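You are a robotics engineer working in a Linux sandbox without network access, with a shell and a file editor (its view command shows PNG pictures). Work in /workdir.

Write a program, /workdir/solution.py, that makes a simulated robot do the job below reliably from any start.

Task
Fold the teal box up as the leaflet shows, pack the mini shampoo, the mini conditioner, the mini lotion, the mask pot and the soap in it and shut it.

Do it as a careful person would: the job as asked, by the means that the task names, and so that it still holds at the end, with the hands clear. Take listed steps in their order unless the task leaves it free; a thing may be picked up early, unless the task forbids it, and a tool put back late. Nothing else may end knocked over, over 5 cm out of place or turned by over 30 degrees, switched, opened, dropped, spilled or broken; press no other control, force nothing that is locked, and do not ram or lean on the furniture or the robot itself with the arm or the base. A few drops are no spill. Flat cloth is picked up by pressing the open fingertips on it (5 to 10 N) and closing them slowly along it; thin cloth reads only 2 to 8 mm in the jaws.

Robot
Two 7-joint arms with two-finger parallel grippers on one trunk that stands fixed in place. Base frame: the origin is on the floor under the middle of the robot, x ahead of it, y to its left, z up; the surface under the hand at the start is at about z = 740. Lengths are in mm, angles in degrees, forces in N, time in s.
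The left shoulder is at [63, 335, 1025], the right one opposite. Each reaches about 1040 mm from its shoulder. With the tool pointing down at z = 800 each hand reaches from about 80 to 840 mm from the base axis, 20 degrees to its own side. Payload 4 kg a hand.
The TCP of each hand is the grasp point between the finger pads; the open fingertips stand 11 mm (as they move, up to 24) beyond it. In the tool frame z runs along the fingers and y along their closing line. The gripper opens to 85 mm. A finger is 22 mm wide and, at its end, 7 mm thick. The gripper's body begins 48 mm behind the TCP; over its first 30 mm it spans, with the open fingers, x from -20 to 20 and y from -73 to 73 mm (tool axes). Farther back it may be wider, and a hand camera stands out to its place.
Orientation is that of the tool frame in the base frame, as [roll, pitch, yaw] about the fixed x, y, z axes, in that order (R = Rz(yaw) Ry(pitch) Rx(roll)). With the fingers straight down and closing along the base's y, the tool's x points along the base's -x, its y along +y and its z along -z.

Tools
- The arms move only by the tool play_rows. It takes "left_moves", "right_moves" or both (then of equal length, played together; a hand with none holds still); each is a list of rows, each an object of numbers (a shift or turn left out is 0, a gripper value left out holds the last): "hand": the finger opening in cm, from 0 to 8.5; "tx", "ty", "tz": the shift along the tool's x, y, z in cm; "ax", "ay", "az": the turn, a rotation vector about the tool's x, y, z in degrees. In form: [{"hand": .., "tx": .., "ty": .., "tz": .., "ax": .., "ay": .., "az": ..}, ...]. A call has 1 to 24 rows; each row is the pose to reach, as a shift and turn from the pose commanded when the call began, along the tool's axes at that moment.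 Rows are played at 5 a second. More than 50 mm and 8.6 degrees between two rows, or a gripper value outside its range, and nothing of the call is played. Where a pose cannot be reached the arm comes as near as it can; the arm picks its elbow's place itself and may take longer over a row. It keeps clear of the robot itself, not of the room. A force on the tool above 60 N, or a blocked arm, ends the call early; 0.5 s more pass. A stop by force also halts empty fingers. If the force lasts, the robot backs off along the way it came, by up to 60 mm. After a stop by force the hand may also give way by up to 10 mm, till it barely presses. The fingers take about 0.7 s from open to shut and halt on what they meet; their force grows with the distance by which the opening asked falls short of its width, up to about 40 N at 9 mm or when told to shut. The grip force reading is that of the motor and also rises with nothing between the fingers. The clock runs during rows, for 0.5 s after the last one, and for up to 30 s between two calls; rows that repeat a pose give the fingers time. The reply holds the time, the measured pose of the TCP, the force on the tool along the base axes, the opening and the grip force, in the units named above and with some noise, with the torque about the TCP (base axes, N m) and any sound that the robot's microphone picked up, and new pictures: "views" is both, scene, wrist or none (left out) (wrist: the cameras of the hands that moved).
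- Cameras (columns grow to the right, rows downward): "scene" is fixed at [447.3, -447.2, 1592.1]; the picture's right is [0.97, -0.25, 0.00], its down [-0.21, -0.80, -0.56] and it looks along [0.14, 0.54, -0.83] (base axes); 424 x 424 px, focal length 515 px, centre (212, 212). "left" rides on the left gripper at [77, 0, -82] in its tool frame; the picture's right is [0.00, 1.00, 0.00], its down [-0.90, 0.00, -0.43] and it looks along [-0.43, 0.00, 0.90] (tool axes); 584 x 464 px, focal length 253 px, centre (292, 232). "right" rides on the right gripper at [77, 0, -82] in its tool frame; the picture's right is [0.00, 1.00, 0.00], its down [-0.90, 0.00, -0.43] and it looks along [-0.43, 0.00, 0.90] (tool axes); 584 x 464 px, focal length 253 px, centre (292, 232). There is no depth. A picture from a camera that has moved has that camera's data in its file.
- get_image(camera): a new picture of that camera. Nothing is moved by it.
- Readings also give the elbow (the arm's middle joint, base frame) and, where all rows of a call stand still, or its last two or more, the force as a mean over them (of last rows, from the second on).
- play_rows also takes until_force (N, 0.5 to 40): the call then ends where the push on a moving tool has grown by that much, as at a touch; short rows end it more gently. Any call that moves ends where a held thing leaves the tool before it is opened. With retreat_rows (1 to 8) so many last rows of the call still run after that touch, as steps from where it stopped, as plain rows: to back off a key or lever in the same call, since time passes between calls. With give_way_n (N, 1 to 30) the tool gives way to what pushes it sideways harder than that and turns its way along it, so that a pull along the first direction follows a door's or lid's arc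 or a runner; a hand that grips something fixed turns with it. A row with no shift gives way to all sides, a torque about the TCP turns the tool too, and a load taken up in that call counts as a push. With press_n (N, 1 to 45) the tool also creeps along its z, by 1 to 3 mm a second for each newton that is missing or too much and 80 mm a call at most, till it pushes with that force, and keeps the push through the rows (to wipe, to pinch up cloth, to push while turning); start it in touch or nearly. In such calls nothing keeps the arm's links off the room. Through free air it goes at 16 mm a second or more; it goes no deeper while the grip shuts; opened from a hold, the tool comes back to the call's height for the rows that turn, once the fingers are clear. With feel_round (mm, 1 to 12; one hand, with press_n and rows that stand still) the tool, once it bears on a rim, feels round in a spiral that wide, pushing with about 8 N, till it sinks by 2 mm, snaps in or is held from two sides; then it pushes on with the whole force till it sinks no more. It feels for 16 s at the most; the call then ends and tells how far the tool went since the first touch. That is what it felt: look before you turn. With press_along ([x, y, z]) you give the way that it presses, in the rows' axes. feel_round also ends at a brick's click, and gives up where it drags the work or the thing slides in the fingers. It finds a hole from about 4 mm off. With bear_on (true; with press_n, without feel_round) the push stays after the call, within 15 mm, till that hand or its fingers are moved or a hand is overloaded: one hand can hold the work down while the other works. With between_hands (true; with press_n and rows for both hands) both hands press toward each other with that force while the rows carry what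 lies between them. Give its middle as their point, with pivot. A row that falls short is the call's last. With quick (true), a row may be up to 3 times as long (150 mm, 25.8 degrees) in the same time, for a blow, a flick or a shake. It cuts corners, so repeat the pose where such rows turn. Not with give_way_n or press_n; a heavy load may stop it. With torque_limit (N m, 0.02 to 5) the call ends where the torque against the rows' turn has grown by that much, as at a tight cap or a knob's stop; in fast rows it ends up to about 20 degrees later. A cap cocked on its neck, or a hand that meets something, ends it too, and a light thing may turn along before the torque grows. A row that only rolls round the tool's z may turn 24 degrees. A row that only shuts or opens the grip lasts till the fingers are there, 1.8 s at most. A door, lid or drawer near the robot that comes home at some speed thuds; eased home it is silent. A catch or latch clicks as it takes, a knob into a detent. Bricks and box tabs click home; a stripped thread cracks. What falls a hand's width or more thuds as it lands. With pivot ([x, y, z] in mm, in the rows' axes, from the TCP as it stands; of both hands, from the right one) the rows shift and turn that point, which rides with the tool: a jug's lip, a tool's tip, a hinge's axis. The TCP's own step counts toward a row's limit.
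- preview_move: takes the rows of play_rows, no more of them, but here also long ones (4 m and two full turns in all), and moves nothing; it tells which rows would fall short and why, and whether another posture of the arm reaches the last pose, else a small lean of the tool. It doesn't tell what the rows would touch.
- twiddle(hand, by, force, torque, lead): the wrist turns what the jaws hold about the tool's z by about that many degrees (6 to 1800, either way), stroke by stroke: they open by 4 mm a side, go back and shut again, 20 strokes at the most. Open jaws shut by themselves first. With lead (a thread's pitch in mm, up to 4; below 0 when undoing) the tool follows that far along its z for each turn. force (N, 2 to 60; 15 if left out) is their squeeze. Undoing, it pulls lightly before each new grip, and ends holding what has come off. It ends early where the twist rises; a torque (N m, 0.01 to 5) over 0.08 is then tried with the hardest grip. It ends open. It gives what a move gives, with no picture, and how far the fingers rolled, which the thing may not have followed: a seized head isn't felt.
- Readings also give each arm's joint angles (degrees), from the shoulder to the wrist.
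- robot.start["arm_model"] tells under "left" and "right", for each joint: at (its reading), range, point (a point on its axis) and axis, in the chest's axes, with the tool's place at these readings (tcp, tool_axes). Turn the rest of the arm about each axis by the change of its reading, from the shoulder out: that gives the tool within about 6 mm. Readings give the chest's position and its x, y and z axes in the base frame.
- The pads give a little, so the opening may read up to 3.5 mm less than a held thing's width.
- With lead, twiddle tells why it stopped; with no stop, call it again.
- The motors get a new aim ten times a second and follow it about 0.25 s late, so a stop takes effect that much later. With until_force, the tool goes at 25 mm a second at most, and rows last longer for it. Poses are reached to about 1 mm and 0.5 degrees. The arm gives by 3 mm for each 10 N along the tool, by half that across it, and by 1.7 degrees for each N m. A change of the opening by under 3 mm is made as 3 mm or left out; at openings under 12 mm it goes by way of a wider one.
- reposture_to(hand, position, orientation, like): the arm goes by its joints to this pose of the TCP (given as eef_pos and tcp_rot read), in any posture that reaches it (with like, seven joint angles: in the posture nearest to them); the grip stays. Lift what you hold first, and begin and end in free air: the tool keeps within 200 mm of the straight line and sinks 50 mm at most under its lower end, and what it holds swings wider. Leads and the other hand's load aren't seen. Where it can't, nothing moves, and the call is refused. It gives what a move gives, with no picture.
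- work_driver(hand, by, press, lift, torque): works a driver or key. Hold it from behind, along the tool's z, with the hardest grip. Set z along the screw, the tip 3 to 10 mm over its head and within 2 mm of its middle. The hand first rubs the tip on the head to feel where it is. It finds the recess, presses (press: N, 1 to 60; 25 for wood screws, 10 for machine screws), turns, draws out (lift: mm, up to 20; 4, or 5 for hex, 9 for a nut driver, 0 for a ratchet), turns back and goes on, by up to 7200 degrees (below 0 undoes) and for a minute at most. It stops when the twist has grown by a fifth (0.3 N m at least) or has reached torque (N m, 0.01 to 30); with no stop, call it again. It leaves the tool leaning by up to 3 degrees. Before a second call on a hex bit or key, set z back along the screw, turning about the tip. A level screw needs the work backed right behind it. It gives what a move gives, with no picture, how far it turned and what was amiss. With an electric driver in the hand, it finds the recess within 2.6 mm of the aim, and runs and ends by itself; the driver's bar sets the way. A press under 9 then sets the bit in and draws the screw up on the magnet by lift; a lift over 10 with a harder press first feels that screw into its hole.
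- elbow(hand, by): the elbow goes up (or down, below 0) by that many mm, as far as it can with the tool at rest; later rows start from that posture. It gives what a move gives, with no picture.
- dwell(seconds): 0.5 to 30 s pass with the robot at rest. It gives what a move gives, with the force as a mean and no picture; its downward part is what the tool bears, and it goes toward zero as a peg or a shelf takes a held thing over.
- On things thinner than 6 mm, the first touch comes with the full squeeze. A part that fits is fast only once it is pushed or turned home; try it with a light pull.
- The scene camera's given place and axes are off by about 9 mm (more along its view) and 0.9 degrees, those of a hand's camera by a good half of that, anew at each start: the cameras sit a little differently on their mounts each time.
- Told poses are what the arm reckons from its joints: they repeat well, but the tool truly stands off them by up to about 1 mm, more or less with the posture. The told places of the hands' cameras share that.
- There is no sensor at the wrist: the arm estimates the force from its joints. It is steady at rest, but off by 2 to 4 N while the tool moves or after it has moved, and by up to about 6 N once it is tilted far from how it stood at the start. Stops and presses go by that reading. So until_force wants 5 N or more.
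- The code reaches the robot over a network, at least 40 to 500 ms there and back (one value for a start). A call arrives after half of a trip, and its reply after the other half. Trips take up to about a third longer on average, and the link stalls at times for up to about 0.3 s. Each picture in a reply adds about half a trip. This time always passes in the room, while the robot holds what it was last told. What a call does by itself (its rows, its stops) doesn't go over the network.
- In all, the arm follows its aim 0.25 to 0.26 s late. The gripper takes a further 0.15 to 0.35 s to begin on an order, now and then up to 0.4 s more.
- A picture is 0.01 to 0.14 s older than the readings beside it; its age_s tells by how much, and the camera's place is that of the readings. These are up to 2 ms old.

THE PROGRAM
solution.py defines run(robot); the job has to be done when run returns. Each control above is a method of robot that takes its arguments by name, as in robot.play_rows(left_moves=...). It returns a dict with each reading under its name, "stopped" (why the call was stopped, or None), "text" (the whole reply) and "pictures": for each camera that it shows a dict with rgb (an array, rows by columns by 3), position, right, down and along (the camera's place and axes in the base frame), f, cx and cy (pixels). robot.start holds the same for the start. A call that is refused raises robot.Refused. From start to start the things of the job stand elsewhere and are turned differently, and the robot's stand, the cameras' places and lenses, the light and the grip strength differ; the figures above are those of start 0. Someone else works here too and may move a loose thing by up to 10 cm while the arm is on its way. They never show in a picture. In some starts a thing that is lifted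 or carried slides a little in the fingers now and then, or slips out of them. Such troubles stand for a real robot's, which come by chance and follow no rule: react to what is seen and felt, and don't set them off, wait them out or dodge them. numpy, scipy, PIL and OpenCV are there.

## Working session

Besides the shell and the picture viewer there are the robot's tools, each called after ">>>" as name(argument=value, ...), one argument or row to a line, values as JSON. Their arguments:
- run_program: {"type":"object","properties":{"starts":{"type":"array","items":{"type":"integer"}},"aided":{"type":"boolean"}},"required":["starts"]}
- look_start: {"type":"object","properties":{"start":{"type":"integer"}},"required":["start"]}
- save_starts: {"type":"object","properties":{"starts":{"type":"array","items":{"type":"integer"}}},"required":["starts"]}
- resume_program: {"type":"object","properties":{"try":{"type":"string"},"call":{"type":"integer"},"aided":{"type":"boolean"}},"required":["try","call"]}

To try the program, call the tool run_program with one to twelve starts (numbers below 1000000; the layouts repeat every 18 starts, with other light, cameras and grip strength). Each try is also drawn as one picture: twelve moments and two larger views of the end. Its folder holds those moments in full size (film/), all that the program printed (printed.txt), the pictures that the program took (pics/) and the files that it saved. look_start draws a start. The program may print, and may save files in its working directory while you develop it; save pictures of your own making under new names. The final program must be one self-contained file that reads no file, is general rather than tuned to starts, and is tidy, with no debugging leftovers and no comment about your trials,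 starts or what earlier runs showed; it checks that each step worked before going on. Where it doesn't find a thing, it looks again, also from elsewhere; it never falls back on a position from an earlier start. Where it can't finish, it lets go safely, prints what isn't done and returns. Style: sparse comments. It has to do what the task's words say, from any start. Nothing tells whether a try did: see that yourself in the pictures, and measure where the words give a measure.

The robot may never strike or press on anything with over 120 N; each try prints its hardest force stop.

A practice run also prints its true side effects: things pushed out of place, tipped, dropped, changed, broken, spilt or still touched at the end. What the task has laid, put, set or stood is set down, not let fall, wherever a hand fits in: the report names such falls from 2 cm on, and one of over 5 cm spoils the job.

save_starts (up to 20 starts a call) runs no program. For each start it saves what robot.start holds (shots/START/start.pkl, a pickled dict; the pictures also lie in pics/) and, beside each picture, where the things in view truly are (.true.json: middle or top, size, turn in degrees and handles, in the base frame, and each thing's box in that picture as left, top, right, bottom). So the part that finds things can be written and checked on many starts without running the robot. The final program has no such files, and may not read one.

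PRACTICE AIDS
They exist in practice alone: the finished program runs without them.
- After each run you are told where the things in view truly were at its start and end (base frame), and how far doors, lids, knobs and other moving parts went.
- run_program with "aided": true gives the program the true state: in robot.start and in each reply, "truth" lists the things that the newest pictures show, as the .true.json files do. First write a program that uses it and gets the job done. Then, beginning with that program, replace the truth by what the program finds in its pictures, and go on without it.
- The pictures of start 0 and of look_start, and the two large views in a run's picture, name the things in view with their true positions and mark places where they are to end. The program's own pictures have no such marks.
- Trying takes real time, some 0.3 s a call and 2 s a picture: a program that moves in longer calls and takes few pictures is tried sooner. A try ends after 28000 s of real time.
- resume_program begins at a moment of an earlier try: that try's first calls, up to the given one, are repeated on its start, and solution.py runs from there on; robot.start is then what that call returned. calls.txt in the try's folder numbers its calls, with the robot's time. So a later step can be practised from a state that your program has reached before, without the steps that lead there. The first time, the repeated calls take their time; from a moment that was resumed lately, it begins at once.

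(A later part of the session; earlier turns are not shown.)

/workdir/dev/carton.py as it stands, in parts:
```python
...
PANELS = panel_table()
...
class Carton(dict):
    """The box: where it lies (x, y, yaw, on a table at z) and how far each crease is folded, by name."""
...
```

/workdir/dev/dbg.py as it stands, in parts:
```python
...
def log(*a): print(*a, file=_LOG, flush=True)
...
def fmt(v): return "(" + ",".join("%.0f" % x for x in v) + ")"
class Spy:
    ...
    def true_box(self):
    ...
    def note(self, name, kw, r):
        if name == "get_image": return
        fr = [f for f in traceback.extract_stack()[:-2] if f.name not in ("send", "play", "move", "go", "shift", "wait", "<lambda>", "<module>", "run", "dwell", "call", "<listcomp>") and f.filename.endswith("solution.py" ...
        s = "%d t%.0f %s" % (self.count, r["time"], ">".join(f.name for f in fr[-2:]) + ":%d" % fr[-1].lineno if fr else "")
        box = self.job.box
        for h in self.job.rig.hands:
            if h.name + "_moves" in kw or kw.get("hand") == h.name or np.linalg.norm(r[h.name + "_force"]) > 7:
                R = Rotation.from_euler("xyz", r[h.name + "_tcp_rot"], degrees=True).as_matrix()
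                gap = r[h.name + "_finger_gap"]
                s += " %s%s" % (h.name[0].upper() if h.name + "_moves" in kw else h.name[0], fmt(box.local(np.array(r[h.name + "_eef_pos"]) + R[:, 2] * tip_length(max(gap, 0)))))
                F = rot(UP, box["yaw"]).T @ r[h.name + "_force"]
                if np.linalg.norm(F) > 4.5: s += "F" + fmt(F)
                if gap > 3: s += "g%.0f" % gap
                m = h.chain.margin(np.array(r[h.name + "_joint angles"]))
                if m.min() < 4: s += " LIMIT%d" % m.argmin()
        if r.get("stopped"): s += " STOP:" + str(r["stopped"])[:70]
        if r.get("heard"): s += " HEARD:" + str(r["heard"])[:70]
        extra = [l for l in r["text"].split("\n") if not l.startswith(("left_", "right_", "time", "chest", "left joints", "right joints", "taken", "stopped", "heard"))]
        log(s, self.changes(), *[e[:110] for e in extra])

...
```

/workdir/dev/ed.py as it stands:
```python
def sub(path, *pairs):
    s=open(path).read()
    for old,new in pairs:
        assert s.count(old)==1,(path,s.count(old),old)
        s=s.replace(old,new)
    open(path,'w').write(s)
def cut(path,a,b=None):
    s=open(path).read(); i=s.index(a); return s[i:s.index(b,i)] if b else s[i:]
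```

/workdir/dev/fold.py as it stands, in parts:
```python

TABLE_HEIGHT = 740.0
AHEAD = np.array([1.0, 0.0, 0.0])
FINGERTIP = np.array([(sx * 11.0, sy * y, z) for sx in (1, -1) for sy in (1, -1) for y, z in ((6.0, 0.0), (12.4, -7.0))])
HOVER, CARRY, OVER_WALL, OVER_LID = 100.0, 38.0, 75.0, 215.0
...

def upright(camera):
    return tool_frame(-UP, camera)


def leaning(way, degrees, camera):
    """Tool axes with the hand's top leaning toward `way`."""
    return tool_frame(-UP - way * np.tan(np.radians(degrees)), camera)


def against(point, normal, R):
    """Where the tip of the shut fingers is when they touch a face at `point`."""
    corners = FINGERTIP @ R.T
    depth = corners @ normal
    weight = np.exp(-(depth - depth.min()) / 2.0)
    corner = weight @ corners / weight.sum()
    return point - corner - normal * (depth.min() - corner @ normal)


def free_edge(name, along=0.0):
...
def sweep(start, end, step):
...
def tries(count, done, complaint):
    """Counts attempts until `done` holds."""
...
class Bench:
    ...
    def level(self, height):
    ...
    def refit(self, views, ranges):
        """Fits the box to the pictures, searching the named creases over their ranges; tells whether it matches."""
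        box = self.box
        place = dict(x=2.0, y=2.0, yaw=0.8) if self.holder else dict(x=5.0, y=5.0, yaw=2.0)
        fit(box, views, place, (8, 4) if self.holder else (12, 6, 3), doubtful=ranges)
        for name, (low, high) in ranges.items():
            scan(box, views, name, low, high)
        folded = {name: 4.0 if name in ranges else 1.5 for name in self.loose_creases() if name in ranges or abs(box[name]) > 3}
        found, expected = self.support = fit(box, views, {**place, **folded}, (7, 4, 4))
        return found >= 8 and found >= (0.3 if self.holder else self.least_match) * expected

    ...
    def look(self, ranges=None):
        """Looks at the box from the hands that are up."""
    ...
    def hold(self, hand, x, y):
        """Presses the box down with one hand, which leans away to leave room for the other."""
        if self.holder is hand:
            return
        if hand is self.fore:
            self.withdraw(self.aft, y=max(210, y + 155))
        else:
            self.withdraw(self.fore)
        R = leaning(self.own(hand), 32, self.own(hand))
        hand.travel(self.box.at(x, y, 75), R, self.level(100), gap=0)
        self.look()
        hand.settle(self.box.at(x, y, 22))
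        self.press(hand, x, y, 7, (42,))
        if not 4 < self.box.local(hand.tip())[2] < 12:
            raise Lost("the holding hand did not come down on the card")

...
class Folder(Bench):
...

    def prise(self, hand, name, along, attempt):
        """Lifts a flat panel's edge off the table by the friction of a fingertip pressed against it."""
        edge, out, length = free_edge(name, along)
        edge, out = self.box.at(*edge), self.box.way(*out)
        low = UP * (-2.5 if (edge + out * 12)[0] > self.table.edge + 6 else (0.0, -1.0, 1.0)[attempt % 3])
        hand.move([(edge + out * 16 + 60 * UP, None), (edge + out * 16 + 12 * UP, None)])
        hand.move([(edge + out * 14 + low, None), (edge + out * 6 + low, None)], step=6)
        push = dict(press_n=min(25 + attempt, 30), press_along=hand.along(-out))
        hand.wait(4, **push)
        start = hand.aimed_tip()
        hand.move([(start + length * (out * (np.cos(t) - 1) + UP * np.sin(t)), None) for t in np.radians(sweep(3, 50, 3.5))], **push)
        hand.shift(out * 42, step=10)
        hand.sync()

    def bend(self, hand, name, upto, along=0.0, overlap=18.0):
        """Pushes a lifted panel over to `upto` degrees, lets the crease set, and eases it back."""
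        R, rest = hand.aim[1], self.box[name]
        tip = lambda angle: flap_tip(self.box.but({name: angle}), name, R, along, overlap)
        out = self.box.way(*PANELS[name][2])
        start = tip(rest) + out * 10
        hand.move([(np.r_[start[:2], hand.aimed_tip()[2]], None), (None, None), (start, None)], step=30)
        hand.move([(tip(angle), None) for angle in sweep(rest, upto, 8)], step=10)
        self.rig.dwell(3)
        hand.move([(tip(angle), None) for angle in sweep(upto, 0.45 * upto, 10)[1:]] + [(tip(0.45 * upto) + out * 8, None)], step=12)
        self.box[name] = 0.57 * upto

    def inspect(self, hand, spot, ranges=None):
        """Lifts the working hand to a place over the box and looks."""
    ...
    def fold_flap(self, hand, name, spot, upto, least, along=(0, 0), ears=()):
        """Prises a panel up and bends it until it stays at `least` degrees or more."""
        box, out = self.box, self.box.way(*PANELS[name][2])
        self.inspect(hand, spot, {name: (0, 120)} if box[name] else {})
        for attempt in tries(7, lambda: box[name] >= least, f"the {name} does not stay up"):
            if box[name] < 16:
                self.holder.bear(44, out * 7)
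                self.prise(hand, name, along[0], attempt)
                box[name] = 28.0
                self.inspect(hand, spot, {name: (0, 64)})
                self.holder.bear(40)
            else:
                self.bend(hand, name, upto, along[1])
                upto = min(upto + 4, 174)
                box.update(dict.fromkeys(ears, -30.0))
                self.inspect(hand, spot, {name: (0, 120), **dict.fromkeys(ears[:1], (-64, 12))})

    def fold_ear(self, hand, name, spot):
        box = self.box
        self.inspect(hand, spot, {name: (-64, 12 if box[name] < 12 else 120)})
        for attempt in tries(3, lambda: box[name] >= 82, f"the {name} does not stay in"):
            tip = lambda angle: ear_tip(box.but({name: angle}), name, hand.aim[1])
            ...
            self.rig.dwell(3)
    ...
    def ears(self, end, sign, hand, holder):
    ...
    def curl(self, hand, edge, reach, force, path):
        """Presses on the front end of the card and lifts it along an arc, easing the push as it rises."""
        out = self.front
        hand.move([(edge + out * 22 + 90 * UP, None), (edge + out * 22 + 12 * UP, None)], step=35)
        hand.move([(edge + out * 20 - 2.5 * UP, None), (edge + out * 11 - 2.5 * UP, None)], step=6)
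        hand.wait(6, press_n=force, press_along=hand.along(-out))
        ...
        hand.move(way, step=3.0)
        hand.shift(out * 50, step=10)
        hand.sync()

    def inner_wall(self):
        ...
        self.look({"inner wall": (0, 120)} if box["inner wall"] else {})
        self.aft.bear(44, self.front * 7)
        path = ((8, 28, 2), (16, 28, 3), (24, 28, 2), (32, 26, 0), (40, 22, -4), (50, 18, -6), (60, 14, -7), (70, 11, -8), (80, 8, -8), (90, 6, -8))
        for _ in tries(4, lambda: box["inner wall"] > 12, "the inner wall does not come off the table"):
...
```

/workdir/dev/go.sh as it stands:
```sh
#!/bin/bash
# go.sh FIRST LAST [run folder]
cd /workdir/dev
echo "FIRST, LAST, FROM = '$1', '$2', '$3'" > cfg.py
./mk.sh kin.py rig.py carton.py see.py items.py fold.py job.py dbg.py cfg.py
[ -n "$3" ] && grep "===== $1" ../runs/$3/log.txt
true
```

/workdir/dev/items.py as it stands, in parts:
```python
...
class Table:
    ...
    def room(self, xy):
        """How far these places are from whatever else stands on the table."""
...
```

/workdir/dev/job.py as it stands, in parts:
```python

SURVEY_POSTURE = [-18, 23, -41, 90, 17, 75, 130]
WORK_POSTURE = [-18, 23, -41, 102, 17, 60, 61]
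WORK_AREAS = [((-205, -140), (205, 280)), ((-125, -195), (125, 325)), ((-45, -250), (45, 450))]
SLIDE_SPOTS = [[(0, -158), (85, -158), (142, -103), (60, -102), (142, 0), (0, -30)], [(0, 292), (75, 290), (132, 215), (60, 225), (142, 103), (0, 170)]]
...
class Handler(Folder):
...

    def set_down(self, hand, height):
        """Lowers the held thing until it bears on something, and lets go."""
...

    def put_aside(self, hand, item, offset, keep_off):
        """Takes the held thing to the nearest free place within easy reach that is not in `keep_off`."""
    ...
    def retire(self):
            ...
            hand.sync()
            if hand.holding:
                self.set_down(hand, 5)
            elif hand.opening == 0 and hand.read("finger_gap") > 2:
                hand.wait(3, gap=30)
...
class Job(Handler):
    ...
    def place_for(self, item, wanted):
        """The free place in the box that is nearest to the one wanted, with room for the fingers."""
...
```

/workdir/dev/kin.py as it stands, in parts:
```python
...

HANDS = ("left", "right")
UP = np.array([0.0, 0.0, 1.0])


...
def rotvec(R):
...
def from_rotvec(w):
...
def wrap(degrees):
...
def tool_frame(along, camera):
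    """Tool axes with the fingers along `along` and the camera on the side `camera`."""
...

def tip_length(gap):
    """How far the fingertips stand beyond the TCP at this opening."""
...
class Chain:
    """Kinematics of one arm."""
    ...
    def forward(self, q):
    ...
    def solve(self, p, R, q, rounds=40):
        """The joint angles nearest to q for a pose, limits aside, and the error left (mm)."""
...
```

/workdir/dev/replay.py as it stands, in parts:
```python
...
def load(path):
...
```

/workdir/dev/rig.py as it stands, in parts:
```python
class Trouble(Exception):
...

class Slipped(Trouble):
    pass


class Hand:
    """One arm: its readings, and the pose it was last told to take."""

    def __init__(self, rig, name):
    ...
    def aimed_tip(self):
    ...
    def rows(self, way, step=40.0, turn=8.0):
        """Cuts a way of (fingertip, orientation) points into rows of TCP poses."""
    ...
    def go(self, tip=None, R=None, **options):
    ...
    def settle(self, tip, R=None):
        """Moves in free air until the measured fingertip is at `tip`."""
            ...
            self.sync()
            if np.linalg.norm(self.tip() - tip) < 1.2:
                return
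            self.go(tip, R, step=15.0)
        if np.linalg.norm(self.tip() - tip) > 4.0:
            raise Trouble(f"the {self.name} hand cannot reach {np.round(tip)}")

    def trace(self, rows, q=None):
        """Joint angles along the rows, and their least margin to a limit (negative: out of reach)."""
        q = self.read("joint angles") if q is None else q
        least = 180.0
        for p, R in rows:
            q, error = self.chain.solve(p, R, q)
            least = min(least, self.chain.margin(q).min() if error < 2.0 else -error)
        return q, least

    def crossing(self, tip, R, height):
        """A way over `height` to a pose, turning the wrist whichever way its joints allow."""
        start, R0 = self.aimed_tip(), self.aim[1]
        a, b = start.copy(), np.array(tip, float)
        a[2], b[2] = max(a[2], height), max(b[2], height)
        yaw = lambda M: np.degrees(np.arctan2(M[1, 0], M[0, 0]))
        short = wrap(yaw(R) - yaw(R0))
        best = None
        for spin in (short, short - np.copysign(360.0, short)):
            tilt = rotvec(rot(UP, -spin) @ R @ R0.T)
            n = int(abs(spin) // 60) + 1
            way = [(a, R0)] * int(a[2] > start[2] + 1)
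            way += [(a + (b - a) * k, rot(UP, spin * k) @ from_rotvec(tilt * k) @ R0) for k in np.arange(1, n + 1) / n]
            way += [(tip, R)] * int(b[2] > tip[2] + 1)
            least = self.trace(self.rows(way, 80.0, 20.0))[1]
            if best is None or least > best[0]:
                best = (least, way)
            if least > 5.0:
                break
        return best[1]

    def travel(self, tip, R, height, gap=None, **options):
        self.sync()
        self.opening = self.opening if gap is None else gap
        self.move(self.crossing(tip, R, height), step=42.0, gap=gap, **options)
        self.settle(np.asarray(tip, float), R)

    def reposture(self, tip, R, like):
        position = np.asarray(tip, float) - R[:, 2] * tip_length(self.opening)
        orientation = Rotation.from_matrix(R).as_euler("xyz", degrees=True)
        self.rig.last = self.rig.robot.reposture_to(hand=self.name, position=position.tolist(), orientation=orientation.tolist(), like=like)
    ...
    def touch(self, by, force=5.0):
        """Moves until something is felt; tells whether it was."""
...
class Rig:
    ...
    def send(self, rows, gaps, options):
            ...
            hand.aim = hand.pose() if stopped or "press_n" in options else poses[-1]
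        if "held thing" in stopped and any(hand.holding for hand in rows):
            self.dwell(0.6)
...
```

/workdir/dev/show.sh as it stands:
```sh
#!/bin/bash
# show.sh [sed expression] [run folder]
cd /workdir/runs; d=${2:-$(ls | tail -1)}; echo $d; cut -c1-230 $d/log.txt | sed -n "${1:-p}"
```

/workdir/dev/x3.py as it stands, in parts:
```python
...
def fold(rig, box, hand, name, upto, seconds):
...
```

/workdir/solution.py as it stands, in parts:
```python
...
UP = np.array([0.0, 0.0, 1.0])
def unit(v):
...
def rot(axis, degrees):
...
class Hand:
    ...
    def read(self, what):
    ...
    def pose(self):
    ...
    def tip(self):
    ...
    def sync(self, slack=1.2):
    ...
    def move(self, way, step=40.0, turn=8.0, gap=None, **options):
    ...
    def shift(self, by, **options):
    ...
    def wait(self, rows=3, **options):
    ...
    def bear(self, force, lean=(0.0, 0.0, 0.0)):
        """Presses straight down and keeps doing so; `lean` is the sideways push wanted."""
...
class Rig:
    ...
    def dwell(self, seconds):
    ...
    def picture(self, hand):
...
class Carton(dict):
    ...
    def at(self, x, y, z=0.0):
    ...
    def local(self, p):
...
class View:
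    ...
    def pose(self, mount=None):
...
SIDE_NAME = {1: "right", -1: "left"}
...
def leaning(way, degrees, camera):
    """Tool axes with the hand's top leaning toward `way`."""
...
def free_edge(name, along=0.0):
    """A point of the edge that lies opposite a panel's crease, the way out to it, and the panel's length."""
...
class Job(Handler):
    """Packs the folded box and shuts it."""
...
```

```bash
cd /workdir/dev; cat >> dbg.py <<'EOF'

def resync(job, holder=None):
    spy = job.rig.robot
    job.rig.dwell(0.5)
    for h in job.rig.hands:
        h.aim = h.pose(); h.opening = float(h.read("finger_gap")) if h.read("finger_gap") > 3 else 0.0
        job.rig.picture(h)
    spy.get_image(camera="scene")
    job.box.update(spy.true_box()); job.holder = holder
EOF
cat > x11.py <<'EOF'

def experiment(self):
    spy = self.rig.robot; hand = self.fore
    resync(self, self.aft)
    name = SIDE_NAME[-self.near] + " side"
    self.holder.bear(44, self.far * 13)
    R0 = hand.aim[1]
    for depth, down, lean, creep, turn in ((-2.5, 0, 0, 0, 0), (-6, 0, 0, 0, 0), (-10, 0, 0, 0, 0), (-2.5, 0.3, 0, 0, 0), (-2.5, 0, 0, 1, 0), (-6, 0, 0, 1, 0), (-2.5, 0, -4, 0, 0), (-2.5, 0, 4, 0, 0), (-2.5, 0, -8, 0, 0), (-6, 0, -4, 1, 0), (-2.5, 0, 0, 0, 10), (-2.5, 0, 0, 0, 90)):
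        res = []
        for along in (0, 15):
            self.rig.picture(hand); self.box.update(spy.true_box())
            edge, out, length = free_edge(name, along)
            edge, out = self.box.at(*edge), self.box.way(*out)
            low = UP * depth
            R = leaning(out, lean, rot(UP, turn * self.fore.side * -1) @ self.front)
            extra = 6 if turn > 45 else 2 if turn else 0
            hand.move([(edge + out * (16 + extra) + 12 * UP, R)])
            hand.move([(edge + out * (14 + extra) + low, None), (edge + out * (6 + extra) + low, None)], step=6)
            if creep:
                hand.move([(edge + out * 0 + low, None)], step=1.5)
            way = unit(-out - UP * down)
            hand.wait(4, press_n=24, press_along=hand.along(way))
            self.rig.picture(hand); tb = spy.true_box()
            res.append(fmt(self.box.local(hand.tip())) + fmt(rot(UP, self.box["yaw"]).T @ hand.read("force")) + " ls %.0f" % tb[name])
            hand.shift(out * 14 + 10 * UP, step=10); hand.sync()
        log("RESULT", depth, down, lean, creep, turn, *res)
Job.sides = experiment
EOF
./go.sh sides sides 058_start10; cat x11.py >> ../solution.py
```

```text
===== sides after call 61
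```

>>> resume_program(
  try="058_start10",
  call=138,
  aided=true,
)

```text
start 10: the program ran to its end; ended at 443 s after 161 calls; force stops 3, the hardest at 60 N; side effects: gift pack is still touched; gift pack left side is still touched; picture: runs/061_start10/film.png
truly, at the start (base frame, mm): teal box middle [371.0, 102.0, 741.0], turned 171.0 degrees; mini shampoo middle [636.0, 476.0, 750.0], turned -95.0 degrees; teal box inside top [371.0, 100.0, 743.0], turned 171.0 degrees; mini conditioner middle [581.0, 378.0, 750.0], turned 10.0 degrees; mini lotion middle [467.0, -278.0, 750.0], turned 34.0 degrees; mask pot middle [338.0, 432.0, 751.0], turned -65.0 degrees; soap middle [286.0, -272.0, 750.0], turned 126.0 degrees; teal box left back ear middle [494.0, -22.0, 741.0], turned to 0.0 degrees (shut 90.0, open 0.0); teal box left lid wing middle [467.0, -120.0, 741.0], turned to 0.0 degrees (shut 90.0, open 0.0); teal box back wall middle [354.0, 1.0, 741.0], turned to -0.0 degrees (shut 90.0, open 0.0); teal box left side middle [511.0, 78.0, 741.0], turned to 0.0 degrees (shut 90.0, open 0.0); teal box lid middle [338.0, -95.0, 741.0], turned to 0.0 degrees (shut 90.0, open 0.0); teal box inner wall middle [397.0, 259.0, 741.0], turned to -0.0 degrees (shut 90.0, open 0.0); teal box wall top middle [392.0, 231.0, 741.0], turned to -0.0 degrees (shut 90.0, open 0.0); teal box left front ear middle [528.0, 179.0, 741.0], turned to -0.0 degrees (shut 90.0, open 0.0); teal box lid flap middle [323.0, -186.0, 741.0], turned to 0.0 degrees (shut 90.0, open 0.0)
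truly, at the end (base frame, mm): teal box middle [429.0, 64.0, 741.0], turned 177.0 degrees; mini shampoo middle [636.0, 476.0, 750.0], turned -95.0 degrees; teal box inside top [429.0, 62.0, 743.0], turned 177.0 degrees; mini conditioner middle [581.0, 378.0, 750.0], turned 10.0 degrees; mask pot middle [338.0, 432.0, 751.0], turned -65.0 degrees; soap middle [347.0, -440.0, 750.0], turned 126.0 degrees; teal box left side middle [571.0, 57.0, 745.0], turned to 7.2 degrees (shut 90.0, open 0.0); teal box back wall middle [424.0, -38.0, 742.0], turned to 0.2 degrees (shut 90.0, open 0.0); teal box left back ear middle [566.0, -45.0, 745.0], turned to 0.4 degrees (shut 90.0, open 0.0); teal box right side middle [313.0, 70.0, 767.0], turned to 89.5 degrees (shut 90.0, open 0.0); teal box front wall middle [434.0, 166.0, 742.0], turned to 0.1 degrees (shut 90.0, open 0.0); teal box left front ear middle [576.0, 159.0, 745.0], turned to 0.3 degrees (shut 90.0, open 0.0); leaflet middle [744.0, 79.0, 873.0], turned -98.0 degrees; teal box right back ear middle [291.0, -25.0, 767.0], turned to -36.7 degrees (shut 90.0, open 0.0); teal box wall top middle [436.0, 195.0, 742.0], turned to -0.1 degrees (shut 90.0, open 0.0); teal box right front ear middle [300.0, 167.0, 767.0], turned to -36.7 degrees (shut 90.0, open 0.0)
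truly, parts that move: teal box left back ear turns from 90 (shut) to 0 (open) degrees: 0 at the start, 0 to 0.5 on the way, 0.4 at the end; teal box left lid wing turns from 90 (shut) to 0 (open) degrees: 0 at the start, 0 to 0.2 on the way, 0.2 at the end; teal box back wall turns from 90 (shut) to 0 (open) degrees: -0 at the start, -0 to 0.2 on the way, 0.2 at the end; teal box left side turns from 90 (shut) to 0 (open) degrees: 0 at the start, 0 to 8.7 on the way, 7.2 at the end; teal box lid turns from 90 (shut) to 0 (open) degrees: 0 at the start, 0 to 0 on the way, -0 at the end; teal box inner wall turns from 90 (shut) to 0 (open) degrees: -0 at the start, -0 to 0.1 on the way, 0.1 at the end; teal box wall top turns from 90 (shut) to 0 (open) degrees: -0 at the start, -0.1 to -0 on the way, -0.1 at the end; teal box left front ear turns from 90 (shut) to 0 (open) degrees: -0 at the start, -0 to 0.3 on the way, 0.3 at the end
```

```bash
cd /workdir/dev; grep -E "RESULT|FAILED|leaflet" ../runs/061_start10/log.txt | cut -c1-200; grep -h leaflet ../runs/058_start10/log.txt | cut -c1-200; python3 -c "
import pickle
S=pickle.load(open('/workdir/runs/058_start10/state_sides.pkl','rb')); print(S['T']['leaflet'])"
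```

```text
RESULT -2.5 0 0 0 0 (-172,1,3)(-21,3,1) ls 3 (-172,15,3)(-21,3,-1) ls 4
RESULT -6 0 0 0 0 (-172,1,1)(-22,3,-0) ls 0 (-172,14,0)(-21,1,2) ls 1
RESULT -10 0 0 0 0 (-172,0,1)(-22,3,6) ls 1 (-172,15,0)(-23,1,8) ls 1
RESULT -2.5 0.3 0 0 0 (-172,-0,0)(-21,3,3) ls 1 (-172,15,0)(-21,3,2) ls 1
RESULT -2.5 0 0 1 0 (-172,-0,3)(-23,1,-0) ls 4 (-172,16,4)(-22,4,-0) ls 4
RESULT -6 0 0 1 0 (-172,-1,0)(-23,2,1) ls 0 (-172,15,1)(-24,3,1) ls 1
RESULT -2.5 0 -4 0 0 (-172,-0,3)(-21,5,-1) ls 3 (-172,16,4)(-21,4,1) ls 4
RESULT -2.5 0 4 0 0 (-171,-0,2)(-21,2,-1) ls 2 (-171,15,3)(-19,3,-1) ls 4
RESULT -2.5 0 -8 0 0 (-172,-0,4)(-20,2,-2) ls 4 (-172,15,3)(-20,0,-1) ls 3
RESULT -6 0 -4 1 0 (-172,1,1)(-24,4,0) ls 1 (-172,15,1)(-24,4,1) ls 1
RESULT -2.5 0 0 0 10 (-172,0,2)(-22,2,-0) ls 3 (-173,15,3)(-20,4,-2) ls 4
209 t429 attempt>experiment:1750 L(-187,-0,12) r(10,3,9)F(9,-1,45) ls=0 leaflet(739,80,873,0) stops so far: 3, the hardest at 60 N
210 t431 attempt>experiment:1751 L(-179,-1,0)F(-4,1,2) r(10,3,9)F(9,-1,44) leaflet(742,79,873,0) stops so far: 3, the hardest at 60 N
RESULT -2.5 0 0 0 90 (-179,-0,3)(-22,2,-1) ls 3 (-179,15,4)(-22,2,-1) ls 5
144 t262 prise>send:261 L(-175,1,1)F(-2,-1,4) r(12,3,9)F(5,-0,46) leaflet(738,81,873,0) stops so far: 3, the hardest at 60 N
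{'name': 'leaflet', 'centre': [735.0, 82.0, 873.0], 'size': [420.0, 193.0, 265.0], 'yaw': -99.0, 'tilt': 0, 'foot_top_z': [740.0, 1005.0]}
```

```bash
cd /workdir/dev; python3 - <<'EOF'
import pickle,glob,numpy as np
np.set_printoptions(precision=1,suppress=True)
for run in ("058_start10","058_start0","058_start14"):
  print(run)
  for f in sorted(glob.glob(f'/workdir/runs/{run}/looks/*refit.pkl'))[3:22]:
    S=pickle.load(open(f,'rb'))
    out=[]
    for p,c in S['pics']:
        z=0.9028*np.array(p['along'])-0.4300*np.array(p['down'])
        out.append(np.degrees(z[:2]))
    print(f[-14:],*out)
EOF
./show.sh '1,14p' 061_start10 | cut -c1-150
```

```text
058_start10
0074_refit.pkl [-0.1 -0. ]
0085_refit.pkl [-1.7  0.2]
0099_refit.pkl [-3.3  0.5]
0113_refit.pkl [-5.   0.7]
0127_refit.pkl [-5.1  0.7]
0136_refit.pkl [-5.1  0.7]
0139_refit.pkl [-5.   0.7]
0150_refit.pkl [-5.   0.7]
0162_refit.pkl [-5.   0.7]
0174_refit.pkl [-5.   0.7]
0187_refit.pkl [-5.   0.7]
0200_refit.pkl [-5.   0.7]
0213_refit.pkl [-5.   0.7]
0224_refit.pkl [-5.   0.7]
058_start0
0070_refit.pkl [ 0.  -0.1] [-0.1  0.1]
0074_refit.pkl [ 0.  -0.2] [-0.  30.5]
0083_refit.pkl [ 0.  -0.1]
0093_refit.pkl [-0.1 -0.2]
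0104_refit.pkl [-0.2 -0.2]
0115_refit.pkl [-0.  -0.2]
0118_refit.pkl [0.1 0. ]
0129_refit.pkl [ 0.2 -0.1]
0138_refit.pkl [ 0.2 -0.1]
0144_refit.pkl [ -0.3 -30.4] [-0.1 -0.4]
0152_refit.pkl [0.1 0.1]
0158_refit.pkl [0.1 0.4]
0161_refit.pkl [0.  0.3]
0167_refit.pkl [0.1 0.3]
0175_refit.pkl [-0. -0.] [ 0.3 30.2]
0183_refit.pkl [-0.  0.]
0189_refit.pkl [-0.   0.1]
0192_refit.pkl [-0.   0.1]
0198_refit.pkl [-0.   0.1]
058_start14
0069_refit.pkl [0.2 0. ] [-0.1 -0. ]
0074_refit.pkl [0.  0.1] [-0.2 30.1]
0083_refit.pkl [0.4 0.2]
0094_refit.pkl [0.3 0.2]
0103_refit.pkl [0.3 0.2]
0106_refit.pkl [0.4 0.2]
0118_refit.pkl [0.4 0.2]
0126_refit.pkl [0.4 0.2]
0133_refit.pkl [ -0.1 -30.6] [-0.2 -0.4]
0142_refit.pkl [-0.1 -0.4]
0149_refit.pkl [0.2 0.2]
0153_refit.pkl [0.2 0.1]
0159_refit.pkl [0.  0.1]
0164_refit.pkl [-0.3 -0.3] [-0.3 30.3]
0172_refit.pkl [-0.2 -0.3]
0178_refit.pkl [-0.2 -0.3]
0182_refit.pkl [-0.2 -0.3]
0188_refit.pkl [-0.2 -0.2]
0190_refit.pkl [ 0.1 -0.1]
061_start10
===== sides after call 61
62 t254 experiment>resync:1727 r(-6,2,9)F(-2,1,40) rs=90 rbe=-37 rfe=-37 x=429 y=64 yaw=177 z=740 stops so far: 3, the hardest at 60 N
66 t258 experiment>bear:221 R(11,2,9)F(-2,2,44)  stops so far: 3, the hardest at 60 N
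67 t259 experiment>bear:226 R(11,3,9)F(4,2,45)  stops so far: 3, the hardest at 60 N
68 t260 experiment>bear:226 R(11,3,9)F(10,2,47)  stops so far: 3, the hardest at 60 N
69 t261 experiment>bear:226 R(11,2,9)F(11,-1,45)  stops so far: 3, the hardest at 60 N
71 t264 attempt>experiment:1750 L(-183,0,11) r(10,2,9)F(11,-1,45)  stops so far: 3, the hardest at 60 N
72 t266 attempt>experiment:1751 L(-175,1,0)F(-3,-1,5) r(10,2,9)F(10,-1,45)  stops so far: 3, the hardest at 60 N
73 t267 attempt>experiment:1755 L(-172,1,3)F(-21,3,1) r(10,2,9)F(11,-1,45) ls=3 stops so far: 3, the hardest at 60 N
75 t269 attempt>experiment:1758 L(-173,1,6)F(-4,1,-2) r(10,2,9)F(11,-1,45) ls=7 stops so far: 3, the hardest at 60 N
77 t271 attempt>experiment:1750 L(-181,14,12) r(10,2,9)F(10,-1,44) ls=1 stops so far: 3, the hardest at 60 N
78 t272 attempt>experiment:1751 L(-174,15,0)F(-5,1,3) r(10,2,9)F(10,-1,45)  stops so far: 3, the hardest at 60 N
79 t274 attempt>experiment:1755 L(-172,15,3)F(-21,3,-1) r(10,2,9)F(11,-1,45) ls=4 stops so far: 3, the hardest at 60 N
81 t276 attempt>experiment:1758 L(-173,15,8) r(10,2,9)F(10,-1,45) ls=8 stops so far: 3, the hardest at 60 N
```

```bash
cd /workdir/dev; ./show.sh '/===== back_wall/,$p' 058_start0 | cut -c1-260 | head -24; python3 - <<'EOF'
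import pickle,numpy as np
np.set_printoptions(precision=0,suppress=True,linewidth=200)
S=pickle.load(open('/workdir/runs/058_start0/state_back_wall.pkl','rb'))
m=S['start']['arm_model']['right']
for k,v in m.items(): print(k,np.array(v).tolist())
print(S['last']['right_joint angles'],S['last']['left_joint angles'])
EOF
```

```text
058_start0
===== back_wall after call 359
360 t629 travel>send:261 R(-1,211,130) 
361 t630 settle>send:261 R(0,210,130) 
362 t632 travel>send:261 L(-26,21,75) 
   364 SEE ok 178/214 0.1s err(1,1,-0)  
365 t634 settle>send:261 L(-26,22,22) 
366 t636 press>send:261 L(-26,22,9)F(1,-3,9) 
367 t637 bear>send:261 L(-26,22,9)F(7,-9,42) 
368 t638 bear>send:261 L(-26,22,9)F(2,-1,39) 
369 t640 travel>send:261 l(-26,22,9)F(3,-1,42) R(91,220,151) 
370 t640 settle>send:261 l(-26,22,9)F(3,-1,41) R(90,220,149) 
   371 SEE ok 137/155 0.1s err(0,1,-0)  
372 t645 travel>send:261 l(-26,22,9)F(3,-1,42) R(102,220,138)g30 LIMIT3  right hand out of reach, approached as far as the arm can: row 15 (row 15: joint 4 at its end (1 is at the sho
373 t646 travel>send:261 l(-26,22,9)F(3,-1,41) R(103,220,135)g30 LIMIT3  right hand out of reach, approached as far as the arm can: row 1 (row 1: joint 4 at its end (1 is at the shoul
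374 t647 settle>send:261 l(-26,22,9)F(3,-1,41) R(103,220,135)g30 LIMIT3  right hand out of reach, approached as far as the arm can: row 1 (row 1: joint 4 at its end (1 is at the shoul
375 t648 settle>send:261 l(-26,22,9)F(3,-1,41) R(103,220,135)g30 LIMIT3  right hand out of reach, approached as far as the arm can: row 1 (row 1: joint 4 at its end (1 is at the shoul
376 t649 settle>send:261 l(-26,22,9)F(2,-1,42) R(103,219,134)g30 LIMIT3  right hand out of reach, approached as far as the arm can: row 1 (row 1: joint 4 at its end (1 is at the shoul
   !! Trouble the right hand cannot reach [ 348. -156.  797.]
===== FAILED 376   File "solution.py", line 1107, in back_wall
    hand.travel(grip - R[:, 2] * 60, R, self.level(130), gap=30)
    ~~~~~~~~~~~^^^^^^^^^^^^^^^^^^^^^^^^^^^^^^^^^^^^^^^^^^^^^^^^^
  File "solution.py", line 206, in travel
    self.settle(np.asarray(tip, float), R)
at [45.99, 24.64, -1.97, 86.92, 0.9, 68.46, 131.92]
range [[-175.0, 175.0], [-126.0, 126.0], [-175.0, 175.0], [2.0, 145.0], [-175.0, 175.0], [-117.0, 117.0], [-175.0, 175.0]]
point [[60.0, -330.0, -128.4], [63.9, -333.7, 0.0], [129.4, -275.1, 191.2], [185.6, -207.7, 382.5], [310.4, -59.1, 306.1], [376.0, 14.3, 267.2], [375.9, 14.4, 99.7]]
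axis [[0.0, 0.0, 1.0], [-0.7192, 0.6948, 0.0], [-0.2897, -0.2999, -0.9089], [-0.7405, 0.6719, 0.0143], [-0.6211, -0.6924, 0.3672], [-0.7444, 0.6677, -0.0003], [-0.0001, 0.0002, 1.0]]
slides [False, False, False, False, False, False, False]
tcp [375.9, 14.4, -42.3]
tool_axes [[-1.0, -0.0005, -0.0001], [-0.0005, 1.0, -0.0002], [0.0001, -0.0002, -1.0]]
[11.7, 23.8, 4.3, 107.4, -2.6, 48.8, -6.3] [18.1, 50.7, -24.3, 98.9, -29.2, 18.2, -93.9]
```

```bash
cd /workdir/dev; grep "^372 " ../runs/058_start0/log.txt | cut -c1-400; cat > t12.py <<'EOF'
import pickle
exec(open('/workdir/dev/kin.py').read()); exec(open('/workdir/dev/carton.py').read()); exec(open('/workdir/dev/fold.py').read().split("class Bench")[0])
np.set_printoptions(precision=0,suppress=True,linewidth=200)
S=pickle.load(open('/workdir/runs/058_start0/state_back_wall.pkl','rb'))
st=S['start']; ch=Chain(st['arm_model']['right'],np.array(st['chest position']),st['chest axes'])
box=Carton(S['box']); q=np.array(S['last']['right_joint angles'])
print(box)
for a in np.arange(0,49,8):
    R=leaning(box.way(0,1),a,box.way(0,-1)); 
    tip=box.at(112,220,130)
    q,e=ch.solve(tip-R[:,2]*20,R,q); p,_,pts,_=ch.forward(q)
    print(a,q,e,pts[5],np.linalg.norm(pts[5]-pts[1]), R[:,0])
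EOF
python3 t12.py
```

```text
372 t645 travel>send:261 l(-26,22,9)F(3,-1,42) R(102,220,138)g30 LIMIT3  right hand out of reach, approached as far as the arm can: row 15 (row 15: joint 4 at its end (1 is at the sho
{'front wall': 90.0, 'wall top': 90.0, 'inner wall': 90.0, 'back wall': 0.0, 'lid': 0.0, 'lid flap': np.float64(61.36055111279703), 'right side': 90.0, 'right back ear': np.float64(87.395129446523), 'right front ear': 90.0, 'right lid wing': np.float64(90.60586581129812), 'left side': 90.0, 'left back ear': np.float64(88.8410778793792), 'left front ear': 90.0, 'left lid wing': np.float64(91.48275449073337), 'x': np.float64(463.08729811868955), 'y': np.float64(63.040718662766054), 'yaw': np.float64(179.88941359179316), 'z': 740.0}
0 [ 14.  18. -21. 119.   9.  44.  50.] 0.001782850255840831 [ 351. -157. 1199.] 382.0480501561957 [0. 1. 0.]
8 [  3.  17. -25. 123.  -0.  38.  63.] 0.27553612115405923 [ 351. -203. 1196.] 362.1278822489143 [0. 1. 0.]
16 [ -9.  17. -30. 126. -12.  34.  80.] 0.2803975479402645 [ 350. -248. 1187.] 344.4426242045634 [0. 1. 0.]
24 [-22.  20. -37. 129. -23.  32.  96.] 0.1054277396734058 [ 350. -291. 1171.] 329.6153611887893 [0. 1. 0.]
32 [-34.  25. -43. 131. -31.  30. 111.] 0.15023432813206206 [ 350. -332. 1149.] 318.31959408564694 [0. 1. 1.]
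40 [-43.  33. -48. 132. -35.  29. 122.] 0.17322699631439925 [ 350. -369. 1122.] 311.2189047054789 [0. 1. 1.]
48 [-50.  41. -51. 132. -37.  29. 130.] 0.12120520434530373 [ 350. -402. 1090.] 308.7498273291372 [0. 1. 1.]
```

```bash
cd /workdir/dev; ./show.sh '/===== pack/,$p' 058_start14 | sed 's/>send:261//' | cut -c1-210 | head -120
```

```text
058_start14
===== pack after call 383
384 t736 travel R(54,343,222) 
385 t739 travel R(79,409,219) 
386 t744 travel L(46,-322,101)g71 
387 t745 settle L(46,-322,100)g71 
   388 FIND mini shampoo 1.10 at(460,388,193) err(-1,0,-1)
389 t747 travel L(45,-321,100)g54 
390 t749 pick L(46,-320,34)g54 
391 t750 touch L(45,-321,8)g54 
392 t753 pick L(45,-321,5)g34 
393 t754 stow L(46,-321,40)g34 shampoo(461,388,786,2)
394 t757 stow L(-48,-135,74)g34 shampoo(556,204,820,2)
395 t759 stow L(-59,35,72)g34 shampoo(567,34,817,2)
   397 SEE ok 104/130 0.1s err(1,2,-0) rbe=84/90 
398 t762 settle L(-58,35,74)g34 shampoo(568,36,820,1)
399 t766 touch L(-58,35,8)F(-1,1,5)g34 STOP:stopped in row 7 (left hand): the force on the tool changed by as much shampoo(567,36,754,1)
400 t767 set_down L(-58,35,9)F(-0,1,5)g43 
401 t770 set_down L(-58,35,99)g43 
402 t773 stow L(-0,-5,135)g70 
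   403 FIND mini shampoo 1.02 at(568,35,180) err(1,-0,-1)
404 t774 travel R(78,411,219) 
405 t778 travel L(-272,-218,100)g70 
406 t780 settle L(-270,-218,100)g70 
   407 FIND mini conditioner 1.14 at(773,294,163) err(-1,0,-1)
408 t782 travel L(-264,-220,100)F(-0,4,3)g54 
409 t783 pick L(-264,-219,34)g54 
410 t785 touch L(-264,-220,7)g54 
411 t787 pick L(-264,-219,5)g34 
412 t789 put_aside L(-264,-219,36)g34 conditioner(773,293,781,1)
413 t791 put_aside L(-187,-346,16)g34 conditioner(696,419,762,1)
414 t793 touch L(-188,-346,5)g34 STOP:stopped in row 2 (left hand): the force on the tool changed by as much conditioner(697,419,750,1)
415 t795 set_down L(-187,-346,6)g43 
416 t797 set_down L(-187,-345,101)g43 
417 t798 travel R(78,411,219)F(-3,3,-1) 
418 t800 travel L(-186,-346,100)g70 
   419 FIND mini conditioner 1.13 at(696,420,163) err(-1,1,0)
420 t803 travel L(-186,-346,100)g54 
421 t804 pick L(-186,-347,33)g54 
422 t806 touch L(-187,-347,7)g54 
423 t808 pick L(-187,-347,5)g34 
424 t810 stow L(-186,-346,39)g34 conditioner(697,419,785,2)
425 t814 stow L(50,-136,76)g34 conditioner(461,207,822,2)
426 t816 stow L(40,34,73)g34 conditioner(470,37,819,2)
   428 SEE ok 44/65 0.1s err(-0,2,0) rbe=85/90 
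429 t818 settle L(38,36,75)g34 conditioner(471,34,820,2)
430 t820 touch L(39,35,54)g34 STOP:stopped in row 3 (left hand): the force on the tool changed by as much conditioner(470,35,800,2)
431 t822 set_down L(38,36,55)g43 conditioner(471,25,753,2)
432 t823 set_down L(38,36,101)g43 
433 t825 stow L(-0,-4,136)g70 
   434 FIND mini conditioner 0.97 at(470,25,180) err(-1,0,-2)
435 t828 travel L(74,-269,221) 
436 t834 travel R(-72,428,220)g70 
437 t840 travel R(-185,442,99)g70 
438 t841 settle R(-186,442,101)g70 
   439 FIND mini lotion 1.10 at(694,-359,139) err(-1,1,0)
440 t843 travel R(-182,437,100)F(-3,3,-3)g54 
441 t845 pick R(-182,436,35)g54 
442 t847 touch R(-182,437,7)g54 
443 t849 pick R(-182,437,5)g34 
444 t850 stow R(-181,437,39)F(-2,4,-2)g34 lotion(695,-359,785,0)
445 t854 stow R(-139,56,78)g34 lotion(648,17,824,0)
446 t856 stow R(-66,-22,77)g34 lotion(574,93,822,0)
   448 SEE ok 138/186 0.1s err(1,-1,0) rbe=85/90 
449 t859 settle R(-68,-23,73)g34 lotion(577,91,819,0)
450 t862 touch R(-68,-22,8)g34 STOP:stopped in row 7 (right hand): the force on the tool changed by as muc lotion(577,91,753,0)
451 t864 set_down R(-68,-22,9)g43 
452 t867 set_down R(-68,-22,100)g43 
453 t868 stow R(-1,-5,134)g70 
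   454 FIND mini lotion 1.05 at(578,93,180) err(1,-0,0)
455 t873 travel R(65,333,219) LIMIT6  right hand out of reach, approached as far as the arm can: row 13 (row 13: joint 5, 7 at its end (1 is at the 
456 t874 settle R(66,337,220) LIMIT6  right hand out of reach, approached as far as the arm can: row 1 (row 1: joint 5, 7 at its end (1 is at the sh
457 t875 settle R(66,337,219) LIMIT6  right hand out of reach, approached as far as the arm can: row 1 (row 1: joint 5, 7 at its end (1 is at the sh
458 t876 settle R(66,337,219) LIMIT6  right hand out of reach, approached as far as the arm can: row 1 (row 1: joint 5, 7 at its end (1 is at the sh
   !! Trouble the right hand cannot reach [ 440. -340.  960.]
===== FAILED 458   File "solution.py", line 1217, in rest
    hand.travel([440, hand.side * 340, self.level(220)], upright(AHEAD), self.level(self.headroom), gap=0)
    ~~~~~~~~~~~^^^^^^^^^^^^^^^^^^^^^^^^^^^^^^^^^^^^^^^^^^^^^^^^^^^^^^^^^^^^^^^^^^^^^^^^^^^^^^^^^^^^^^^^^^^
  File "solution.py", line 206, in travel
    self.settle(np.asarray(tip, float), R)
    ~~~~~~~~~~~^^^^^^^^^^^^^^^^^^^^^^^^^^^
  File "solution.py", line 170, in settle
    raise Trouble(f"the {self.name} hand cannot reach {np.round(tip)}")
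<run_path>.Trouble: the right hand cannot reach [ 440. -340.  960.]

END fw=89 wt=89 iw=90 bw=41 lf=63 rs=89 rbe=90 rfe=90 rlw=90 ls=89 lbe=89 lfe=90 llw=90 x=516 y=70 yaw=-179 z=740
```

```bash
cd /workdir/dev; grep -E "shampoo|lotion|soap|FIND" ../runs/058_start2/log.txt | sed 's/>send:261//' | cut -c1-170 | head -40
```

```text
   26 FIND mini shampoo 0.93 at(453,328,167) err(1,1,1)
   26 FIND mini conditioner 1.04 at(405,433,178) err(1,0,0)
   26 FIND mini lotion 1.14 at(521,-352,328) err(1,2,-2)
   26 FIND mask pot 0.74 at(588,471,0) err(3,1,0)
   26 FIND soap 0.96 at(370,-316,167) err(1,1,-1)
   29 FIND mini shampoo 1.10 at(451,328,167) err(-1,1,1)
34 t66 put_aside L(-44,-222,35)g34 shampoo(452,328,781,0)
35 t67 put_aside L(-108,-271,16)g34 shampoo(513,380,762,1)
36 t68 touch L(-108,-271,4)g34 STOP:stopped in row 2 (left hand): the force on the tool changed by as much shampoo(513,380,750,1)
   41 FIND mini lotion 1.14 at(518,-352,328) err(-2,2,-2)
47 t84 put_aside R(-58,452,35)g34 lotion(521,-353,781,1)
48 t85 put_aside R(-92,454,16)g34 lotion(555,-353,762,1)
49 t87 touch R(-92,454,4)g34 STOP:stopped in row 2 (right hand): the force on the tool changed by as muc lotion(555,-354,750,1)
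   54 FIND soap 0.99 at(369,-316,167) err(0,1,-1)
59 t101 put_aside R(82,414,34)g40 soap(369,-316,781,0)
60 t103 put_aside R(105,525,15)g40 soap(352,-429,762,0)
61 t104 touch R(104,525,3)g40 STOP:stopped in row 2 (right hand): the force on the tool changed by as muc soap(353,-428,750,0)
```

```bash
cd /workdir/dev; python3 - <<'EOF'
from ed import *
sub('rig.py',
(cut('rig.py','    def crossing(','    def reposture('),
'''    def crossing(self, tip, R, height):
        """A way over `height` to a pose, turning the wrist whichever way leaves its joints more room."""
        start, R0 = self.aimed_tip(), self.aim[1]
        a, b = start.copy(), np.array(tip, float)
        a[2], b[2] = max(a[2], height), max(b[2], height)
        (tilt0, yaw0), (tilt1, yaw1) = tilt_and_yaw(R0), tilt_and_yaw(R)
        short = wrap(yaw1 - yaw0)
        options = []
        for spin in (short, short - np.copysign(360.0, short)):
            n = int(abs(spin) // 32) + 1
            way = [(a, R0)] * int(a[2] > start[2] + 1)
            way += [(a + (b - a) * k, from_rotvec(tilt0 + (tilt1 - tilt0) * k) @ upright(rot(UP, yaw0 + spin * k)[:, 0]))
                    for k in np.arange(1, n + 1) / n]
            way += [(tip, R)] * int(b[2] > tip[2] + 1)
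            options.append((min(self.trace(self.rows(way, 80.0, 20.0)), 20.0) - abs(spin) / 30, way))
        return max(options, key=lambda option: option[0])[1]

    def travel(self, tip, R, height, gap=None):
        """Goes over `height` to a pose; where the joints run out, starts again from the working posture."""
        self.opening = self.opening if gap is None else gap
        for _ in range(2):
            self.sync()
            self.move(self.crossing(tip, R, height), step=42.0, gap=gap)
            with suppress(OutOfReach):
                return self.settle(np.asarray(tip, float), R)
            self.go(np.r_[self.tip()[:2], TABLE_HEIGHT + 270])
            self.reposture([440, self.side * 340, TABLE_HEIGHT + 270], upright([0, -self.side, 0]), WORK_POSTURE)
        raise OutOfReach(f"the {self.name} hand cannot reach {np.round(tip)}")

'''),
('''    def trace(self, rows, q=None):
        """Joint angles along the rows, and their least margin to a limit (negative: out of reach)."""
        q = self.read("joint angles") if q is None else q
        least = 180.0
''','''    def trace(self, rows):
        """The joints' least margin to a limit along the rows (negative: out of reach)."""
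        q, least = self.read("joint angles"), 180.0
'''),
("        return q, least\n","        return least\n"),
('''        if np.linalg.norm(self.tip() - tip) > 4.0:
            raise Trouble(f"the''','''        if np.linalg.norm(self.tip() - tip) > 4.0:
            raise OutOfReach(f"the'''),
('''class Slipped(Trouble):
    pass
''','''class Slipped(Trouble):
    pass


class OutOfReach(Trouble):
    pass
'''),
('''        if "held thing" in stopped and any''','''        for hand in self.hands:
            if f"({hand.name} hand): the force on the tool passed its limit" in stopped:
                hand.aim, hand.strain = hand.pose(), np.zeros(3)
        if "held thing" in stopped and any'''),
('''            if np.linalg.norm(self.tip() - tip) < 1.2:
                return
''','''            if np.linalg.norm(self.tip() - tip) < 1.2 and np.linalg.norm(rotvec(self.aim[1].T @ R)) < 1.5:
                return
'''),
('''        if np.linalg.norm(self.tip() - tip) > 4.0:
''','''        if np.linalg.norm(self.tip() - tip) > 4.0 or np.linalg.norm(rotvec(self.pose()[1].T @ R)) > 3.0:
'''),
)
sub('kin.py',
('''def tip_length(''','''def upright(camera):
    return tool_frame(-UP, camera)


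def leaning(way, degrees, camera):
    """Tool axes with the hand's top leaning toward `way`."""
    return tool_frame(-UP - way * np.tan(np.radians(degrees)), camera)


def tilt_and_yaw(R):
    """Splits tool axes into a turn about the vertical and a tilt (a rotation vector) that follows it."""
    axis = np.cross(-UP, R[:, 2])
    tilt = axis / max(np.linalg.norm(axis), 1e-9) * np.degrees(np.arccos(np.clip(-R[2, 2], -1, 1)))
    x, y, _ = from_rotvec(-tilt) @ R[:, 0]
    return tilt, np.degrees(np.arctan2(y, x))


def tip_length('''),
('''HANDS = ("left", "right")
UP = np.array([0.0, 0.0, 1.0])
''','''UP, AHEAD = np.array([0.0, 0.0, 1.0]), np.array([1.0, 0.0, 0.0])
TABLE_HEIGHT = 740.0
SURVEY_POSTURE = [-18, 23, -41, 90, 17, 75, 130]
WORK_POSTURE = [-18, 23, -41, 102, 17, 60, 61]
'''))
sub('job.py',('''SURVEY_POSTURE = [-18, 23, -41, 90, 17, 75, 130]
WORK_POSTURE = [-18, 23, -41, 102, 17, 60, 61]
''',''),
(cut('job.py','    def set_down(','    def put_aside('),
'''    def lower(self, hand, height):
        """Lowers the held thing to just over where it should land; tells whether the way was free."""
        for _ in range(3):
            before = hand.read("force")[2]
            if not hand.touch(UP * (self.level(height + 6) - hand.aimed_tip()[2]), 10):
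                return True
            if hand.read("force")[2] > before + 5:
                break
        return False

    def set_down(self, hand, height):
        """Lowers the held thing until it bears on something, and lets go."""
        hand.touch(UP * (self.level(height - 3) - hand.aimed_tip()[2]), 5)
        hand.holding = False
        hand.wait(3, gap=float(hand.read("finger_gap")) + 9)
        hand.go(np.r_[hand.aimed_tip()[:2], self.level(HOVER)], step=15)

'''),
('''        self.look()
        spot = box.at(*self.place_for(item, wanted), OVER_WALL - 5)
        hand.settle(spot - offset, upright(self.far))
        self.set_down''','''        for inward in (0, 4, 8):
            self.look()
            spot = box.at(*self.place_for(item, wanted - inward * np.sign(wanted)), OVER_WALL - 5)
            hand.settle(spot - offset, upright(self.far))
            if self.lower(hand, 3 - offset[2]) or inward == 8:
                break
            hand.go(spot - offset, step=15)
        self.set_down'''),
('''            if hand.holding:
                self.set_down(hand, 5)''','''            if hand.holding:
                self.lower(hand, 8)
                self.set_down(hand, 5)'''),
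)
sub('fold.py',
('''TABLE_HEIGHT = 740.0
AHEAD = np.array([1.0, 0.0, 0.0])
''',''),
(cut('fold.py','def upright(','def against('),''),
(cut('fold.py','    def prise(','    def bend('),
'''    def brace(self, out):
        """The holder presses harder and leans against the push that is to come."""
        self.holder.bear(44, out * 13)

    def prise(self, hand, name, along, attempt):
        """Lifts a flat panel's edge by the friction of a fingertip pressed against it; tells whether the edge came along."""
        edge, out, length = free_edge(name, along)
        edge, out = self.box.at(*edge), self.box.way(*out)
        on_table = (edge + out * 12)[0] > self.table.edge + 6
        low = UP * (-2.5 - 2.0 * max(out[0], 0) if on_table else (-0.7, 0.3, -1.7)[attempt % 3])
        self.brace(out)
        hand.move([(edge + out * 16 + 60 * UP, None), (edge + out * 16 + 12 * UP, None)])
        unloaded = hand.read("force")
        hand.move([(edge + out * 14 + low, None), (edge + out * 6 + low, None)], step=6)
        if not on_table:
            hand.shift(UP * np.clip((edge + low - hand.tip())[2], -2, 2))
        push = dict(press_n=min(24 + attempt, 28), press_along=hand.along(-out))
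        hand.wait(4, **push)
        start = hand.aimed_tip()
        arc = [(start + length * (out * (np.cos(t) - 1) + UP * np.sin(t)), None) for t in np.radians(sweep(3, 50, 3.5))]
        lifted = not hand.move(arc, **push) and np.linalg.norm(hand.read("force") - unloaded) > 9
        hand.shift(out * 42, step=10)
        return lifted

'''),
('''        hand.sync()
        hand.travel(self.box.at(*spot), hand.aim[1], self.level(spot[2]), gap=0)
''','''        camera = max((self.front, self.back, self.far), key=lambda way: way @ hand.aim[1][:, 0])
        hand.travel(self.box.at(*spot), upright(camera), self.level(spot[2]), gap=0)
'''),
(cut('fold.py','        self.inspect(hand, spot, {name: (0, 120)} if box[name] else {})','    def fold_ear('),
'''        self.inspect(hand, spot, {name: (0, 120)} if box[name] else {})
        lifted = box[name] > 45
        for attempt in tries(8, lambda: box[name] >= least, f"the {name} does not stay up"):
            if lifted:
                self.holder.bear(40)
                self.bend(hand, name, upto, along[1])
                upto = min(upto + 4, 174)
                box.update(dict.fromkeys(ears, -30.0))
                self.inspect(hand, spot, {name: (0, 120), **dict.fromkeys(ears[:1], (-64, 12))})
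                lifted = box[name] > 45
            else:
                lifted = self.prise(hand, name, along[0], attempt)
                box.update({name: 28.0 * lifted, **dict.fromkeys(ears, 0.0)})
                self.inspect(hand, spot, {name: (16, 64)} if lifted else {})

'''),
('''        box, out = self.box, self.box.way(*PANELS[name][2])
        self.inspect(hand, spot, {name: (0, 120)}''','''        box = self.box
        self.inspect(hand, spot, {name: (0, 120)}'''),
('''        out = self.front
        hand.move([(edge + out * 22 + 90''','''        out = self.front
        self.brace(out)
        hand.move([(edge + out * 22 + 90'''),
('''        self.aft.bear(44, self.front * 7)
        path = ((8, 28''','''        path = ((8, 28'''),
('''        self.aft.bear(44, self.front * 7)
        hand.travel''','''        hand.travel'''),
('''        hand.shift(out * 50, step=10)
        hand.sync()
''','''        hand.shift(out * 50, step=10)
'''),
)
sub('dbg.py',('''                if m.min() < 4: s += " LIMIT%d" % m.argmin()''','''                if m.min() < 4: s += " LIMIT%d" % m.argmin()
                if m.min() < 20 and (h.name + "_moves" in kw or kw.get("hand") == h.name): s += " q" + fmt(r[h.name + "_joint angles"])'''),
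('''if not l.startswith(("left_",''','''if not l.startswith(("stops so", "left_",'''))
EOF
grep -n "HANDS" *.py | grep -v "^old" | head; ./go.sh back_wall shut 058_start0
```

```text
base0.py:4:HANDS = ("left", "right")
base0.py:17:        for h in HANDS: s.cmd[h] = s.pose(h)
base0.py:65:    def show(s, tag, hs=HANDS):
r.py:8:        for c in HANDS:
t1.py:5:C={h:Chain(s['arm_model'][h],np.array(s['chest position']),s['chest axes']) for h in HANDS}
t5.py:6:    cams={c:Camera([s[2] for s in S if s[1]==c]) for c in HANDS}
===== back_wall after call 359
```

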